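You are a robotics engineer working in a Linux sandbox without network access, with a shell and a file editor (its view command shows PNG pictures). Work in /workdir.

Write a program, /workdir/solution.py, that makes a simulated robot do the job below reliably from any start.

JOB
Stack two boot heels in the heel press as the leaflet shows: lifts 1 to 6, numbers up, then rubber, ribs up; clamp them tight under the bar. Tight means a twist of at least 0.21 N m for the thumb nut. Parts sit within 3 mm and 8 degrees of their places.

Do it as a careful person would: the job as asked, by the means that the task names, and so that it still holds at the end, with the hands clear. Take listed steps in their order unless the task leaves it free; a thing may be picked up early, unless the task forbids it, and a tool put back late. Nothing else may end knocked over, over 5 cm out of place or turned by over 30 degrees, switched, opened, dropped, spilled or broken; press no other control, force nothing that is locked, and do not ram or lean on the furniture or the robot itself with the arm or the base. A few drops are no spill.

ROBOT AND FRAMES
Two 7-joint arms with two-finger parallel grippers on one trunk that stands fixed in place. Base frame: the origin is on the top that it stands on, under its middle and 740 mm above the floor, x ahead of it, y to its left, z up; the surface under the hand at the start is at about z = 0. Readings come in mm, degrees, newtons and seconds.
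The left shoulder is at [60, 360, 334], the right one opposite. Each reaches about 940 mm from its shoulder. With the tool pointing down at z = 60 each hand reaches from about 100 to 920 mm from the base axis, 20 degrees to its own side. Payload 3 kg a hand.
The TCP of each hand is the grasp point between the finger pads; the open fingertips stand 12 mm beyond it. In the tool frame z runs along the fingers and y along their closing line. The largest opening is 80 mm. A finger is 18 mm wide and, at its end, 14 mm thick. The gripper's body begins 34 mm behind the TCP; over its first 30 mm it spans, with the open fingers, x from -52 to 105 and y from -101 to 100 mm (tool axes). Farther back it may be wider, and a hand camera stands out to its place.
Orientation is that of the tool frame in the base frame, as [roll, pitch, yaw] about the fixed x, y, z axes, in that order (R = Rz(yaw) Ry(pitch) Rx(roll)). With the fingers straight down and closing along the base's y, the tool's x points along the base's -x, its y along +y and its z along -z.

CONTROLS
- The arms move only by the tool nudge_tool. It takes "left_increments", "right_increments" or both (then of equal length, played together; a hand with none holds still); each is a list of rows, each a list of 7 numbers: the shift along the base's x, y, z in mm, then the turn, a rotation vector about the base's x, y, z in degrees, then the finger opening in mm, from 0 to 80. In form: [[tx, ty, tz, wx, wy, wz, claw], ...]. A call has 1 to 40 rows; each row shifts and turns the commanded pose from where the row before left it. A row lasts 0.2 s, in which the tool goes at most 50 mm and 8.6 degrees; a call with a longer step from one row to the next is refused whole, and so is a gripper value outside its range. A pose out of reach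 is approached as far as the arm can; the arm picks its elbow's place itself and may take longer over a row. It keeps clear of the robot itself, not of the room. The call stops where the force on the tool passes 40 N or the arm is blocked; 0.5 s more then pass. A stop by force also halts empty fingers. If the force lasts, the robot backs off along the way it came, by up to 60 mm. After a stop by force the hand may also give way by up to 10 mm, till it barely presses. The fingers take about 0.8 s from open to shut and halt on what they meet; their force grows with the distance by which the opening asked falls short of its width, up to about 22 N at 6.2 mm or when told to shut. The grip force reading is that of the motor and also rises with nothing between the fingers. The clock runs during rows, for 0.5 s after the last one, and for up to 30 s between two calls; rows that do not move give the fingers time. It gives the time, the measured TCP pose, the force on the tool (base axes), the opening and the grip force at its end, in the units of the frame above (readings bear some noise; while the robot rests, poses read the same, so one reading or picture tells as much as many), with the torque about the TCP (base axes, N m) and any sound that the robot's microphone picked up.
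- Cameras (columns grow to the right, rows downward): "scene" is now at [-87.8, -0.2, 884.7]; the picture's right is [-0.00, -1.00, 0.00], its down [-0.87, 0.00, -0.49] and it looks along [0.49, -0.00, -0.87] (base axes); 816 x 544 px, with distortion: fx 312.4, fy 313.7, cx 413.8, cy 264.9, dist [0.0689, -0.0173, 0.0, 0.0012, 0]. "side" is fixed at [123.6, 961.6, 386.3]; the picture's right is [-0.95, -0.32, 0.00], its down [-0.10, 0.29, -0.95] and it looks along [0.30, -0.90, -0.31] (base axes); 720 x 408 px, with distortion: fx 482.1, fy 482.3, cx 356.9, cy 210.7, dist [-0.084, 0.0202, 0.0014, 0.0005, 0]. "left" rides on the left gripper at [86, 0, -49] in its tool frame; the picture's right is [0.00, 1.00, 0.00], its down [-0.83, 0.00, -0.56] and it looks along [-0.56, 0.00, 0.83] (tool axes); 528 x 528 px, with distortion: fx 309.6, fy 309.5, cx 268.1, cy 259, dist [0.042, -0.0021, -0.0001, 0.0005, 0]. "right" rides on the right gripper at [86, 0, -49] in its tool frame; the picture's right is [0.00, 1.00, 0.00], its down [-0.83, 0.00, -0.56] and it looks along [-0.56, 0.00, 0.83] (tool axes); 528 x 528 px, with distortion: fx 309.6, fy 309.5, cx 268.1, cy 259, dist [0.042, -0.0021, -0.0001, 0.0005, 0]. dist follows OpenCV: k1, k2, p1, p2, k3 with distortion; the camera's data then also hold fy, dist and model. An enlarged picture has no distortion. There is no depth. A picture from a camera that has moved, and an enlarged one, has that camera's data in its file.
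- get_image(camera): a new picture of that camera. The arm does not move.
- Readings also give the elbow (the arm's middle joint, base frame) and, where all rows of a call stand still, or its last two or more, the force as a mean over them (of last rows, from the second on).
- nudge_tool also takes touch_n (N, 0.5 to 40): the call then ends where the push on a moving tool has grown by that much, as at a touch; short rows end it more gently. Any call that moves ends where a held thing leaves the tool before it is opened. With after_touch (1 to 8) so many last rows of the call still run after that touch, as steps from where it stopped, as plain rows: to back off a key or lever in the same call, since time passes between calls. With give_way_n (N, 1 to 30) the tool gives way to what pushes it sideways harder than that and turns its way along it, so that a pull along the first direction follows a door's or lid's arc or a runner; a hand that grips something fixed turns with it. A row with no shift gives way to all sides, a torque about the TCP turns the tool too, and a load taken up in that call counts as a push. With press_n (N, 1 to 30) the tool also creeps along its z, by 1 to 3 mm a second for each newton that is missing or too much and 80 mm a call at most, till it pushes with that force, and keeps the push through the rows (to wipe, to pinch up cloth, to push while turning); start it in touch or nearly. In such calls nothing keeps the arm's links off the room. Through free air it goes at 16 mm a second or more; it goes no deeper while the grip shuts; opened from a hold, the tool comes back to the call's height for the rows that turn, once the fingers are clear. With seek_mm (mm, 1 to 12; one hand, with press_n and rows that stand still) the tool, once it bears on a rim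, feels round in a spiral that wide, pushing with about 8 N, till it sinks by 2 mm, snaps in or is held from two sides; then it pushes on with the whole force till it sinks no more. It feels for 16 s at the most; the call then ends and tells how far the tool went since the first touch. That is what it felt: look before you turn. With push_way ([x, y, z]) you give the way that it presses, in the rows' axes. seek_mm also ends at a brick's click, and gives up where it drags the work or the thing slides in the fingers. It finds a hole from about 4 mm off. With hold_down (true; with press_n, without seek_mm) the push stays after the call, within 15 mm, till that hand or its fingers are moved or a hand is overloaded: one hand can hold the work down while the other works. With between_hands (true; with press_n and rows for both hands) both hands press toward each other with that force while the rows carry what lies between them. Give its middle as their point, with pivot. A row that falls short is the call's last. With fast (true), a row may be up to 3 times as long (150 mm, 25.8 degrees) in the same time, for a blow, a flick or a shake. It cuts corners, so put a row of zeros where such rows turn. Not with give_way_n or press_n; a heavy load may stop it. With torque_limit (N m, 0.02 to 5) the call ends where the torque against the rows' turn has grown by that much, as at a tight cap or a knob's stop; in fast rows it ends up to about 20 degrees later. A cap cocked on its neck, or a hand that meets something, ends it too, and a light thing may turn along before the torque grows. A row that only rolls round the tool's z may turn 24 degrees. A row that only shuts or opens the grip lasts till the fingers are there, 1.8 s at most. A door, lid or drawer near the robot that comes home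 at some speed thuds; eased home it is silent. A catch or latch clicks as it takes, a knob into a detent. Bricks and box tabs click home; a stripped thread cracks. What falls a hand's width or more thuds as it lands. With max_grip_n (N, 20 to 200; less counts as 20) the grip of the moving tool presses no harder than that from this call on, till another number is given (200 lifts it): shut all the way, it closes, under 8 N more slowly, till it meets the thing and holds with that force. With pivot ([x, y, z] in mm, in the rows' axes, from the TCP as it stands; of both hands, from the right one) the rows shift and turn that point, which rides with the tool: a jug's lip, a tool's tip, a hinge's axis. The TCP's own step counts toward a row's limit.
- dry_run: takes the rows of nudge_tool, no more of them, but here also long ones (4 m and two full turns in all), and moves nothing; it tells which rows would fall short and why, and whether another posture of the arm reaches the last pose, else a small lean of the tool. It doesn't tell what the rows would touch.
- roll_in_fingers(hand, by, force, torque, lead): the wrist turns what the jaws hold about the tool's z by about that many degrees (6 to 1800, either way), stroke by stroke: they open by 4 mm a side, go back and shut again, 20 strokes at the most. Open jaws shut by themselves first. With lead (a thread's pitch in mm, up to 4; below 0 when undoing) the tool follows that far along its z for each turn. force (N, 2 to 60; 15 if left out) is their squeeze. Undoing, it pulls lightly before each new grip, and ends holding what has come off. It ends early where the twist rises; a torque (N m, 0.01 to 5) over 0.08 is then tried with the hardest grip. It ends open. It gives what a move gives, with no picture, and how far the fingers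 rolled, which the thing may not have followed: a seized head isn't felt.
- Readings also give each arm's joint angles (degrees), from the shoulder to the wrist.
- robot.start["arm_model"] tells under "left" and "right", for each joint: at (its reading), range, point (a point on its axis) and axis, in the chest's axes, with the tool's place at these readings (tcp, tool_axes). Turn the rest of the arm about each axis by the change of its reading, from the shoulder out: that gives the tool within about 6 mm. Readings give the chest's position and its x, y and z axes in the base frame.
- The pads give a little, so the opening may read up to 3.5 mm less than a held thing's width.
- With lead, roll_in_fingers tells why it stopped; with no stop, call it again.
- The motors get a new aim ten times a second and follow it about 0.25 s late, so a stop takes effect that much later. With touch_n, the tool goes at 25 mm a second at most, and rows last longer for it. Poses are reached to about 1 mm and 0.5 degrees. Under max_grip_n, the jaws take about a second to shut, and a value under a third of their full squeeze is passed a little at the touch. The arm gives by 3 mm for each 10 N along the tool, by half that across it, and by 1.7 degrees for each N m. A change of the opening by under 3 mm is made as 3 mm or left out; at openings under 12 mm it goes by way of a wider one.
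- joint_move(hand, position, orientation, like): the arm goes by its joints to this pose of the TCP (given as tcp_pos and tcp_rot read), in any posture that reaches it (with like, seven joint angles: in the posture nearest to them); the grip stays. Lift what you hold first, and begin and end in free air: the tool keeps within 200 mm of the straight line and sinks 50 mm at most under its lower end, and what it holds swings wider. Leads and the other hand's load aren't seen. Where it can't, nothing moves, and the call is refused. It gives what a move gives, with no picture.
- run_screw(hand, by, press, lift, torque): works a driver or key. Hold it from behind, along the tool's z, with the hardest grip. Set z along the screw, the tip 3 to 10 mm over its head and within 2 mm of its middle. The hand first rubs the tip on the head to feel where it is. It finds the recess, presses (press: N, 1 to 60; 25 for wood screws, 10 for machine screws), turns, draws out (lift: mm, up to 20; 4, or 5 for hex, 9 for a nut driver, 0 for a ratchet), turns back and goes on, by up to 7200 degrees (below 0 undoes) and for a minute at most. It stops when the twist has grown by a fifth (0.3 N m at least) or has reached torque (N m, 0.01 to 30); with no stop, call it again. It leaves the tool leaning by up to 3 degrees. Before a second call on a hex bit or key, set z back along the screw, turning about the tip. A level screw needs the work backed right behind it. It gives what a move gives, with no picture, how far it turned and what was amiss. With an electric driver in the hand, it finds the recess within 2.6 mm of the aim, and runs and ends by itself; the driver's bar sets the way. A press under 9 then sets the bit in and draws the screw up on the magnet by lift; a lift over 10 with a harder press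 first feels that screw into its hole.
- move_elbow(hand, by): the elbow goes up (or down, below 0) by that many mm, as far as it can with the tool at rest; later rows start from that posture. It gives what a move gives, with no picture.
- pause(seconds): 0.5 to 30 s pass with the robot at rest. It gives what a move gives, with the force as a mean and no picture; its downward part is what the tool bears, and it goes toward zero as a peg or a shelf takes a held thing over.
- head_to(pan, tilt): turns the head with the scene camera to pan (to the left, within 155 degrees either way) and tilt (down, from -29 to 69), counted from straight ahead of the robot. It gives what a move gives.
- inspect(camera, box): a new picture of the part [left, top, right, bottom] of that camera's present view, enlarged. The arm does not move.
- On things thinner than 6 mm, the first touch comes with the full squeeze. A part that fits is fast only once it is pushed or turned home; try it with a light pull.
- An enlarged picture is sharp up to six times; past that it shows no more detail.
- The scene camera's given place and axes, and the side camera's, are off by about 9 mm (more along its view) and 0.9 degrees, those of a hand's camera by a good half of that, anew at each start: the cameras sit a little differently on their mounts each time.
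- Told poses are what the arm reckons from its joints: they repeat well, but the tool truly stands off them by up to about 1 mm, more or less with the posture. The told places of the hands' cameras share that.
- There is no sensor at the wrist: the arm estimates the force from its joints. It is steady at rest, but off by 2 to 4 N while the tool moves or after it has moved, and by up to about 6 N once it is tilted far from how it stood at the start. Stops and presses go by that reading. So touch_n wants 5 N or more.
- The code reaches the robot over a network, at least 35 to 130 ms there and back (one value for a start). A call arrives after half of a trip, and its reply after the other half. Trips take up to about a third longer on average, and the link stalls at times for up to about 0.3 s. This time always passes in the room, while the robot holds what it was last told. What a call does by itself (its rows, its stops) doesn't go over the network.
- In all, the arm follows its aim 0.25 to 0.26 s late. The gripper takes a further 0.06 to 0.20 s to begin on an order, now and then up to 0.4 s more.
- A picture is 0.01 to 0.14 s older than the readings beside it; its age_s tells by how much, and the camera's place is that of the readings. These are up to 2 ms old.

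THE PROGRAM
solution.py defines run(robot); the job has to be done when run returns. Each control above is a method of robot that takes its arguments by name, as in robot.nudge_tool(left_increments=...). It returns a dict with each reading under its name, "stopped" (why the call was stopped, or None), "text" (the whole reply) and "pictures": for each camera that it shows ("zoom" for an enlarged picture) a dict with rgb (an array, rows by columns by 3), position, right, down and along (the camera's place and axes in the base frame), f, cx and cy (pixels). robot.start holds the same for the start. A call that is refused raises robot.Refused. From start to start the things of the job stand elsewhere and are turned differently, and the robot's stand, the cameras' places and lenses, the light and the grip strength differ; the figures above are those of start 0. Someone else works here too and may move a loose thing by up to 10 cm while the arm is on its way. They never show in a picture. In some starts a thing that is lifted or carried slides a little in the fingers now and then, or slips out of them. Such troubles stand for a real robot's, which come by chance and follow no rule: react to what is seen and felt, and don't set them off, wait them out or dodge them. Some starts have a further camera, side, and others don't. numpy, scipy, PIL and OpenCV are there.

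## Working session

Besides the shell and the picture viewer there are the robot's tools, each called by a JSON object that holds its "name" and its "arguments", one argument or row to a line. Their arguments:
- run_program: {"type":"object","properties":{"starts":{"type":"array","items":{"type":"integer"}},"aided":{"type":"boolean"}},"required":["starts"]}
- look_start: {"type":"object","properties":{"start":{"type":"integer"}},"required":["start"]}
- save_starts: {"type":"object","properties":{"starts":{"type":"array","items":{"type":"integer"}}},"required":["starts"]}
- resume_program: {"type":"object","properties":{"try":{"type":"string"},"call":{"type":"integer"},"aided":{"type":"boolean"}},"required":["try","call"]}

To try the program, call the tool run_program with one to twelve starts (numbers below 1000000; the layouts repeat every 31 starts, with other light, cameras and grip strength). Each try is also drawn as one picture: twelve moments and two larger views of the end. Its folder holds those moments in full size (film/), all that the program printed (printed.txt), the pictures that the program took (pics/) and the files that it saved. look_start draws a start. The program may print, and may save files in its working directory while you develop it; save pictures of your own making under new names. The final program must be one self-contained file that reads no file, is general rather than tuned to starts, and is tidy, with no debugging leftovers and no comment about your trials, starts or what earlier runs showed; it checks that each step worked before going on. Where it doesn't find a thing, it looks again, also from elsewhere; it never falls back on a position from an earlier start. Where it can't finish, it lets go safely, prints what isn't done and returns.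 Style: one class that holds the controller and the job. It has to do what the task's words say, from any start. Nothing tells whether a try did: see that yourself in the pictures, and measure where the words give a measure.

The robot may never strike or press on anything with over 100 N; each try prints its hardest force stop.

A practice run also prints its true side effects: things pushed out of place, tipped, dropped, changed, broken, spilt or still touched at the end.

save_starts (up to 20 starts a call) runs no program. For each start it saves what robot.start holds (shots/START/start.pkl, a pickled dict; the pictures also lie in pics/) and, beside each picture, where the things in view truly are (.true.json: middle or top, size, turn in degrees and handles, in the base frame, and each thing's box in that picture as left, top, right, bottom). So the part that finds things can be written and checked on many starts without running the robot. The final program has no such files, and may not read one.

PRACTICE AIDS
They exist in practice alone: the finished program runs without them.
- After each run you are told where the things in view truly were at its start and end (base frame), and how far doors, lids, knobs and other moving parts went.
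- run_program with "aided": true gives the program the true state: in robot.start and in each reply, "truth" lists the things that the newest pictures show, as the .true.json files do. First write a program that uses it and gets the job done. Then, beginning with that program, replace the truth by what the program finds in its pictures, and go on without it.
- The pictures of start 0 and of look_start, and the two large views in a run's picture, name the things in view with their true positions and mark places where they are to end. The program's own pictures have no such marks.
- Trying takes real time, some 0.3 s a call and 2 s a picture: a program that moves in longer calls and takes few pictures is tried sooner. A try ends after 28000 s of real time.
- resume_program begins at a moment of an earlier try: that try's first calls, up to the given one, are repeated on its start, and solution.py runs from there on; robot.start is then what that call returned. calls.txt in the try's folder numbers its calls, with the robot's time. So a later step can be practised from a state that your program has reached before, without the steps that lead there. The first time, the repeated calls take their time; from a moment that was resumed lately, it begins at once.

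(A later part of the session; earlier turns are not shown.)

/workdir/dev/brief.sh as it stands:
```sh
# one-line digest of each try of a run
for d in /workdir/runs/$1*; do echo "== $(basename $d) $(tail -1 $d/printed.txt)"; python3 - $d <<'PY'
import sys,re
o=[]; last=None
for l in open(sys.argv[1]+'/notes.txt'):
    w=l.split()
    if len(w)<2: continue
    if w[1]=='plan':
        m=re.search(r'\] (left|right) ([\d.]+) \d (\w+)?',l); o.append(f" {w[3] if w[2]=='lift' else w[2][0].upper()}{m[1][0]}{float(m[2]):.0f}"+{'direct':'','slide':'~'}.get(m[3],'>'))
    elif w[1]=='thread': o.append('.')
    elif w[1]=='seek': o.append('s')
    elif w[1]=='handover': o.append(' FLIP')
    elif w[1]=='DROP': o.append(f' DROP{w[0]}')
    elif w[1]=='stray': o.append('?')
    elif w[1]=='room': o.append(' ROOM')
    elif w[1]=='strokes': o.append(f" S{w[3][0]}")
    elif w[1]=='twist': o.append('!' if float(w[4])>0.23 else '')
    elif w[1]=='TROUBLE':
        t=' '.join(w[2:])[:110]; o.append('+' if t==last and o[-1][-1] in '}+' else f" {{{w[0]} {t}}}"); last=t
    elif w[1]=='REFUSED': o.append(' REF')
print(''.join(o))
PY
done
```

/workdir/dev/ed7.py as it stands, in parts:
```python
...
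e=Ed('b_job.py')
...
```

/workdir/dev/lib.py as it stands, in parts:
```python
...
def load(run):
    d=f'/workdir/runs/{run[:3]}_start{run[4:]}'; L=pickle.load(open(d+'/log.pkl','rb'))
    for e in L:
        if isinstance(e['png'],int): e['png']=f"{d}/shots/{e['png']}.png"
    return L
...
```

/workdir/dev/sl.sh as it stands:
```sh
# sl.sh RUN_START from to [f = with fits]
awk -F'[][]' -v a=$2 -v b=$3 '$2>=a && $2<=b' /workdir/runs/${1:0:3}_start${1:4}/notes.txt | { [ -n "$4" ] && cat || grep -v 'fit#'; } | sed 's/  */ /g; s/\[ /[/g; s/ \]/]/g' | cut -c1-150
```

```bash
cd /workdir/dev; bash brief.sh 041; grep -h "seated rubber\|seated bar" ../runs/041_start*/notes.txt | cut -c1-120; grep -n "force on the tool\|passed\|by force" ../runs/041_start0/notes.txt | cut -c1-260 | head -3
```

```text
== 041_start0 calls 1019 pictures 303 real 1448 cpu 251 MB 387
 1r2. 1l6 DROP[75] {[75] dropped}? 1l8> 1r2. 2l2. 2l2. 3l2. 3l2? {[189] the lift 3 does not lie as it did} 3l3 DROP[216] {[216] dropped} 3r5> 3r2. 4r2. 4r8~ 4r2 DROP[309] {[309] dropped}? 4r6> 4r3. 5r2. 5r3. 6r2 DROP[410] {[410] dropped}? 6l12? {[431] the lift 6 does not lie as it did} 6r5> 6r2. 6r2. Rr2. Rr1. Br0 DROP[547] {[547] dropped}? Bl3> Br0.... {[633] the bar does not go on} Br1.. Nr1 DROP[692] {[692] dropped}? {[711] the nut is not to be seen} Nr5> Nr1. Nr0 DROP[771] {[771] dropped} Nr3. Sr {[811] the nut is not on its stud} Sr {[816] the nut is not on its stud} Sl {[824] the nut is not on its stud} Sl {[829] the nut is not on its stud} Sl {[834] the nut is not on its stud} Sl {[839] the nut is not on its stud} Sl! Sr {[945] the nut is not on its stud} Sr {[950] the nut is not on its stud} Sr {[955] the nut is not on its stud} Sr {[960] the nut is not on its stud} Sr {[965] the nut is not on its stud} Sr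 {[970] the nut is not on its stud} Sr {[975] the nut is not on its stud} Sr {[982] a finger met something beside the nut} Sr {[988] the nut is not on its stud} Sr {[993] the nut is not on its stud} Sr {[1002] the nut is not on its stud} Sr {[1007] the nut is not on its stud} Sr {[1012] the nut is not on its stud} Sr {[1017] the nut is not on its stud}
== 041_start33 calls 1096 pictures 251 real 1828 cpu 222 MB 421
 1r4.. 1l6 DROP[79] {[79] dropped}? 1r6> 1l2. 2l3 DROP[141] {[141] dropped}??? 2r5> {[174] the fingers did not close on the lift 2} 2l3. 2l1. 3l2. 3l3. 4l2 DROP[279] {[279] dropped} 4r10. 4r4. 5r2. 5l2. 6l2 DROP[390] {[390] dropped}? 6r2> 6r2. 6r2. Rr2. Rr1. Bl1~ Br1 DROP[540] {[540] dropped} Bl1~ Br1. Nr0 DROP[605] {[605] dropped} Nr1. Nr0 {[650] the nut slipped out of the fingers} Nr3. Sr Sr Sr Sr Sr!! Sr! Sr!! Sr! Sr!! Sr!!
== 041_start35 calls 813 pictures 287 real 975 cpu 215 MB 363
 1r4 DROP[54] {[54] dropped}? 1r4> {[78] the fingers did not close on the lift 1}? 1r4> 1l2. 1r4. 2r2. 2r2 DROP[181] {[181] dropped}? 2r2> 2l2. 3l2. 3l4. 4l2. 4r6> 4r2 DROP[313] {[313] dropped}? 4l11> 4l2. 5l2> 5l2.... 5l2 DROP[420] {[420] dropped} 5l5>? {[442] the lift 5 does not lie as it did} 5r8> 5r4 FLIP 5r2. 6r2. 6r3. Rl2. Rr3. Br0~? {[603] the bar does not lie as it did} {[619] neither hand gets at the bar}++++++++++++
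[515] seated rubber [ 0.26  0.35 -0.54] [ 1.81 -0.14 -0.28] 0.97 0.81
[537] seated rubber [ 0.25 -0.2  -0.67] [ 2.57  0.49 -0.6 ] 0.95 0.92
[550] seated bar [-0.53 -1.01 -0.68] [0.57 1.83 0.66] 0.27 0.35
[583] seated bar [ 0.04 -0.32 -0.53] [ 0.54  0.29 -0.08] 0.19 0.19
[682] seated bar [-0.32 -0.08  0.4 ] [-0.01 -0.74 -0.04] 0.81 0.31
[495] seated rubber [-0.24 -1.64  0.23] [ 2.88  0.07 -0.13] 0.99 0.65
[513] seated rubber [-0.21  0.5  -0.83] [1.02 0.08 0.26] 0.96 0.96
[543] seated bar [ 0.01 -0.13  0.23] [ 0.13 -0.49 -0.37] 0.17 0.27
[595] seated bar [ 0.49  0.07 -0.13] [0.49 0.55 0.02] 0.98 0.62
[579] seated rubber [ 0.8  -1.96  0.01] [-2.94 -0.24 -0.5 ] 0.99 0.12
[600] seated rubber [ 0.18 -0.3  -0.78] [1.09 0.54 0.17] 0.99 0.96
279:[98]     nudge l t197 [497.  -15.2  14.5] q [ 58  38 -16 121 -30  20 -76]  F [-0.6 -0.3 -1. ] w 70.60 stopped in row 6 (left hand): the force on the tool passed its limit at 40 N (the readings are from after the stop); the commanded pose is now the measure
633:[248]     nudge r t451 [ 380.1 -202.1   17.3] q [ 44  22 -11 148 -38  35 -20]  F [-2.1  1.  -0.1] w 54.90 stopped in row 11 (right hand): the force on the tool changed by as much as was asked; the commanded pose now lies on the row's line, as far along as 
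1183:[571]     nudge l t980 [334.8  66.7  14.6] q [ 37  23   9 146  58  20  35]  F [-0.5 -2.2  0.5] w 42.00 stopped in row 6 (left hand): the force on the tool changed by as much as was asked; the commanded pose now lies on the row's line, as far along as the 
```

```bash
cd /workdir/dev; bash sl.sh 041_0 91 100; echo; bash sl.sh 041_0 547 640 f | grep -v "joint\|nudge" | grep "TROUBLE\|plan\|stray\|thread\|seek\|bar at" | cut -c1-140 | head -50; echo; bash sl.sh 041_35 586 620 f | grep -v "joint" | grep "TROUBLE\|plan\|stray\|thread\|seek\|bar at\|rubber at .24\|nudge" | cut -c1-140 | head -40
```

```text
[91] joint l t174 [496.6 293.3 347.2] q [9 -5 8 120 -17 88 -29] [-3. -0. 3. 0. -0. -0. -0.] F [-1.3 0.6 -2.1] w 79.80 
[92] joint l t177 [518.8 -95.3 194.1] q [54 40 -5 79 -16 84 -36] [-1. -0. 1. 0. -1. -0. 0.] F [-0.7 -1.4 -1.8] w 79.80 
[93] nudge l t178 [519.1 -94.8 194.4] q [54 40 -5 79 -16 84 -36] F [-0.5 -1.2 -1.9] w 79.80 
[94] stray lift 1 1.31@[496. -16. 5.] 1.31@[496. -16. 5.] 0.83@[475. -13. 36.] 1.30@[496. -15. 5.]
[94] plan lift 1 -1 [495.62 -15.55] left 7.56 0 carry [449. -203.] [9. 32. -4.] [0. -1.]
[95] joint l t193 [496.4 -14.5 132.8] q [58 21 -15 125 -27 32 -83] [-2. -0. 2. 0. -2. 0. 1.] F [0.6 -2.1 -2.] w 79.80 
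[96] nudge l t194 [496. -14.9 55.1] q [58 32 -15 123 -30 23 -78] F [0.8 -2.8 -1.] w 70.60 
[97] nudge l t196 [496.2 -14.4 30.4] q [58 35 -16 122 -30 21 -76] F [0.2 -1.7 -2.3] w 70.60 
[98] nudge l t197 [497. -15.2 14.5] q [58 38 -16 121 -30 20 -76] F [-0.6 -0.3 -1.] w 70.60 stopped in row 6 (left hand): the force on the tool passed 
[99] nudge l t198 [497. -15.2 14.6] q [58 38 -16 121 -30 20 -76] F [-0.6 -0.1 -1.1] w 70.60 
[100] nudge l t200 [497.1 -15.3 14.7] q [58 38 -16 121 -30 20 -76] F [-0.6 0. -1.] w 62.40 

[547] TROUBLE dropped
[550] fit#163 bar at [225. 96.4 59.9] d [1.4 -1.6 -0.3 0. 0. 0.7] seen 0.98 match 0.25 holes 0.27
[550] fit#163 bar at [225.4 99.5 60.1] d [-0.5 -1. -0.7 0.6 1.8 0.7] seen 1.00 match 0.27 holes 0.35
[556] fit#165 bar at [336. 68.4 0.] d [-3. -0.3 0. -0. 0. -0.] seen 1.00 match 0.91 holes 0.54
[567] fit#173 bar at [329.7 59.7 -0.] d [1.9 1.3 -0. -0. 0. 0.2] seen 1.00 match 0.72 holes 0.31
[567] stray bar 0.84@[334. 67. 3.] 0.84@[334. 67. 3.]
[567] fit#173 bar at [332.6 66.5 6.7] d [-1.2 0.6 3.8 0.6 0.8 -0.2] seen 1.00 match 0.91 holes 0.77
[567] fit#172 bar at [333.4 67.4 2.6] d [0.3 0.4 -0.3 0.6 -0.2 0.1] seen 0.98 match 0.97 holes 0.96
[567] plan bar 0 [333.59 66.87] left 2.92 0 carry [410. -212.] [-1. 17. -2.] [-0. 0.]
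[580] fit#174 bar at [413.2 -210.2 6.] d [-1.9 -4.8 -0. 0. 0. -2.4] seen 1.00 match 0.81 holes 0.35
[583] fit#175 bar at [224.6 98.1 60.9] d [0.8 -1.5 0.1 0. 0. 0.1] seen 1.00 match 0.28 holes 0.23
[583] fit#175 bar at [227.1 97.8 60.5] d [0. -0.3 -0.5 0.5 0.3 -0.1] seen 1.00 match 0.19 holes 0.19
[589] fit#177 bar at [263.4 92.1 -0.] d [0.9 0.2 -0. -0. 0. -1.4] seen 1.00 match 0.63 holes 0.23
[600] fit#185 bar at [412.9 -207.5 -0.] d [0.5 -1.1 -0. -0. -0. -0.5] seen 1.00 match 0.98 holes 0.88
[600] plan bar 0 [412.9 -207.45] right 0.27 0 direct [227. 94.] [0. 20. 0.] [-4. 0.]
[603] fit#186 bar at [412.7 -207.8 -0.] d [-0.4 0.2 -0. 0. 0. -0.1] seen 1.00 match 1.00 holes 0.92
[610] fit#187 bar at [226.3 97. 118.5] d [-1. 0.7 -0.2 -0. 0. -0.1] seen 0.56 match 0.96 holes 0.92
[612] fit#188 bar at [225.9 98.2 99.2] d [0.3 0.2 0.1 -0. -0.1 0.1] seen 0.55 match 1.00 holes 0.85
[615] fit#189 bar at [226. 98.7 88.2] d [-0.1 0.1 -0. -0. 0. 0.] seen 0.55 match 0.98 holes 1.00
[615] thread [0.53 -0.15 27.57] 0.98 0.00
[617] fit#190 bar at [225.7 97.8 98.1] d [0.2 -0.4 0. 0. -0. -0.] seen 0.57 match 0.98 holes 0.85
[621] fit#191 bar at [225.2 98.1 65.4] d [0. 0.6 0.1 -0.1 0.6 0.3] seen 0.55 match 0.96 holes 0.00
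[621] thread [-0.27 0.2 4.73] 0.96 0.00
[623] fit#192 bar at [225.1 97.7 98.1] d [-0.8 0.3 0.1 -0. 0.7 0.4] seen 0.56 match 0.99 holes 0.83
[627] fit#193 bar at [225.8 97.8 66.1] d [-0. -0.1 0.2 0. 0.5 0.] seen 0.56 match 0.95 holes 0.00
[627] thread [-0.35 0.15 5.33] 0.95 0.00
[629] fit#194 bar at [226.3 98.1 98.7] d [0.3 0.2 0.1 -0. 0.5 -0.1] seen 0.56 match 0.98 holes 0.90
[633] fit#195 bar at [226.4 97.8 65.7] d [-0. -0.2 -0. 0. 0.6 0.1] seen 0.55 match 0.97 holes 0.00
[633] thread [-0.19 -0.39 5.16] 0.97 0.00
[633] TROUBLE the bar does not go on
[640] fit#196 bar at [412.7 -208. -0.] d [0.6 -0.2 -0. 0. -0. -0.2] seen 1.00 match 0.99 holes 0.88

[586] nudge r t1043 [468.9 190.9 35.6] q [44 54 8 80 12 59 48] F [-0.2 -0.3 -0.4] w 49.40 
[587] nudge r t1046 [462.1 191.6 16.] q [44 56 8 80 12 57 48] F [-1.1 -2.2 -0.3] w 49.40 
[588] nudge r t1047 [462.2 191.6 16.1] q [44 56 8 80 12 57 48] F [-1.1 -2.2 0.1] w 39.40 
[589] nudge r t1050 [462.1 192.1 134.9] q [43 44 8 83 12 66 50] F [-0.1 -1.5 -0.4] w 39.40 
[591] nudge r t1053 [254.1 133.9 134.3] q [55 18 10 126 22 45 53] F [-0.2 -1.6 -1.2] w 39.40 
[593] nudge r t1054 [253.4 133.4 88.4] q [54 25 10 124 24 43 50] F [-1. -1.6 0.3] w 39.40 
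[595] nudge r t1056 [253.4 133.2 83.1] q [54 26 10 124 25 42 50] F [-1.1 -2.1 -0.5] w 39.40 
[596] nudge r t1058 [254. 132.7 74.] q [53 27 11 124 25 42 49] F [0.3 -2.8 -0.1] w 39.40 
[597] thread [0.16 0.23 0.05] 0.93 0.00
[598] nudge r t1059 [254. 132.7 74.] q [53 27 11 124 25 42 49] F [-1. -2.8 -0.7] w 49.40 
[599] nudge r t1061 [253.6 133.1 135.3] q [53 19 11 125 24 48 52] F [0.4 -1.3 0.1] w 49.40 
[600] plan bar 0 [367.29 109.45] right 0.20 0 slide [410. 34.] [0. 20. 0.] [103. 0.]
[602] nudge r t1066 [363.2 254.1 129.4] q [57 50 13 71 -18 79 -18] F [-1. -0.9 -0.8] w 41.30 
[603] fit#169 bar at [359.4 101.3 -0.] d [-0.3 4.1 -0. -0. 0. -2.3] seen 0.49 match 0.49 holes 0.00
[603] stray bar 0.51@[324. 103. -2.]
[603] fit#169 bar at [324.4 102.6 -1.6] d [-0.2 0. 0.8 0.1 -1.1 -0.2] seen 0.51 match 1.00 holes 0.92
[603] TROUBLE the bar does not lie as it did
[605] nudge r t1070 [272.4 110.4 215.3] q [59 19 4 108 8 81 15] F [-1. -1.3 -0.9] w 79.90 
[618] nudge l t1085 [387.6 38.6 194.] q [41 13 4 121 -1 76 0] F [1.5 -0.2 0.1] w 79.90 
[619] TROUBLE neither hand gets at the bar
```

```bash
cd /workdir/dev; bash sl.sh 041_35 563 581 f | cut -c1-135; python3 - <<'E'
from lib import *
L=load('041_35'); print([(i,e['call']) for i,e in enumerate(L) if 566<=e['call']<=604])
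E
```

```text
[563] fit#159 rubber at [243.9 -183. 0.2] d [-0.7 0.6 0.2 0. -0. 1.3] seen 1.00 match 0.99 holes 1.00
[563] face rubber 6.5730243
[564] nudge l t1009 [251. -180.5 36.2] q [51 35 16 120 23 29 68] F [0.4 1.1 0.6] w 49.40 
[565] nudge l t1012 [244.5 -182.8 16.4] q [52 38 16 119 23 27 68] F [1.4 1.3 0.1] w 49.40 
[566] nudge l t1013 [243.8 -182.9 16.3] q [52 38 17 119 23 26 68] F [1.3 0.9 -0.1] w 39.40 
[567] nudge l t1016 [244. -182.8 135.4] q [51 22 17 122 22 39 73] F [-0.4 0.1 -0.2] w 39.40 
[568] joint l t1017 [323.7 -128.9 193.9] q [47 12 11 126 20 43 51] [-1. 0. 1. -0. 0. -0. -0.] F [0.9 0.8 0.3] w 39.40 
[569] joint l t1019 [244.1 45.3 131.8] q [44 -1 12 153 22 44 31] [-9. -0. 9. 0. 0. -0. -0.] F [1.4 -0.3 0.9] w 39.40 
[570] nudge l t1020 [244.4 44.9 131.8] q [44 -1 12 153 22 44 31] F [1.4 -0.4 0.8] w 39.40 
[571] fit#160 rubber at [244.6 45.2 115.1] d [-0.5 0.1 -0.4 0.4 -0. 0.] seen 1.00 match 0.72 holes 0.85
[571] fit#160 rubber at [245.8 45.3 113.5] d [-0.2 1.1 -1.6 2.1 -0.4 -0.] seen 1.00 match 0.89 holes 0.85
[571] fit#160 rubber at [245.2 45.4 112.8] d [-0.7 -0.1 1. 0.4 -0.6 -0.3] seen 1.00 match 0.74 holes 0.12
[571] fit#160 press at [252.3 88. 3.] d [-1.7 -1.2 -0.7 0. 0. -0.] seen 0.40 match 0.86 holes 0.00
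[572] nudge l t1021 [243.1 45.8 92.7] q [43 6 12 152 24 40 28] F [0.6 -0.3 0.3] w 39.40 
[573] fit#161 rubber at [243.6 46.8 74.2] d [-0.3 -0.1 -0.1 0.1 0. -0.] seen 1.00 match 0.95 holes 0.88
[573] fit#161 press at [253.6 91.5 2.7] d [-3.5 0.9 -0.3 -0. 0. 0.1] seen 0.24 match 0.93 holes 0.00
[574] nudge l t1023 [244.2 48.9 85.9] q [43 8 11 152 24 39 27] F [-0.3 0.1 -0.2] w 39.40 
[575] nudge l t1025 [244.3 48.7 77.2] q [43 9 12 152 24 38 27] F [0. -0.1 0.7] w 39.40 
[576] fit#162 rubber at [244.6 49.7 58.7] d [-0.1 -0.1 -0. 0.2 -0. 0.] seen 1.00 match 0.96 holes 0.00
[576] thread [0.51 -0.15 0.06] 0.96 0.00
[577] nudge l t1026 [244.3 48.8 77.1] q [43 9 12 152 24 38 27] F [-0.1 0.1 0.6] w 49.40 
[578] nudge l t1028 [244.4 49. 135.1] q [42 -1 12 152 22 47 30] F [0.7 0.7 0.8] w 49.40 
[579] fit#163 press at [252.6 88.1 2.8] d [3.4 -0.6 0.1 -0. -0. 0.2] seen 0.60 match 0.57 holes 0.00
[579] fit#163 rubber at [242.9 49.6 58.7] d [0.8 -2. 0. -2.9 -0.2 -0.5] seen 1.00 match 0.99 holes 0.12
[579] seated rubber [0.8 -1.96 0.01] [-2.94 -0.24 -0.5] 0.99 0.12
[579] checkpoint 13
[579] plan rubber -1 [462.06 191.3] right 3.16 0 direct [254. 134.] [-16. 16. 89.] [0. -0.]
[580] joint l t1031 [466.8 351.4 224.7] q [-10 -5 11 139 1 65 4] [4. 0. -4. -0. -0. 0. 0.] F [0.8 0.4 -0.1] w 49.40 
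[581] joint l t1034 [297.4 778.2 340.3] q [-77 -12 17 130 0 62 -20] [3. 0. -3. -0. -0. 0. 0.] F [1.4 -1.3 0.6] w 49.40 
[(160, 571), (161, 573), (162, 576), (163, 579), (164, 585), (165, 592), (166, 594), (167, 597), (168, 600), (169, 603)]
```

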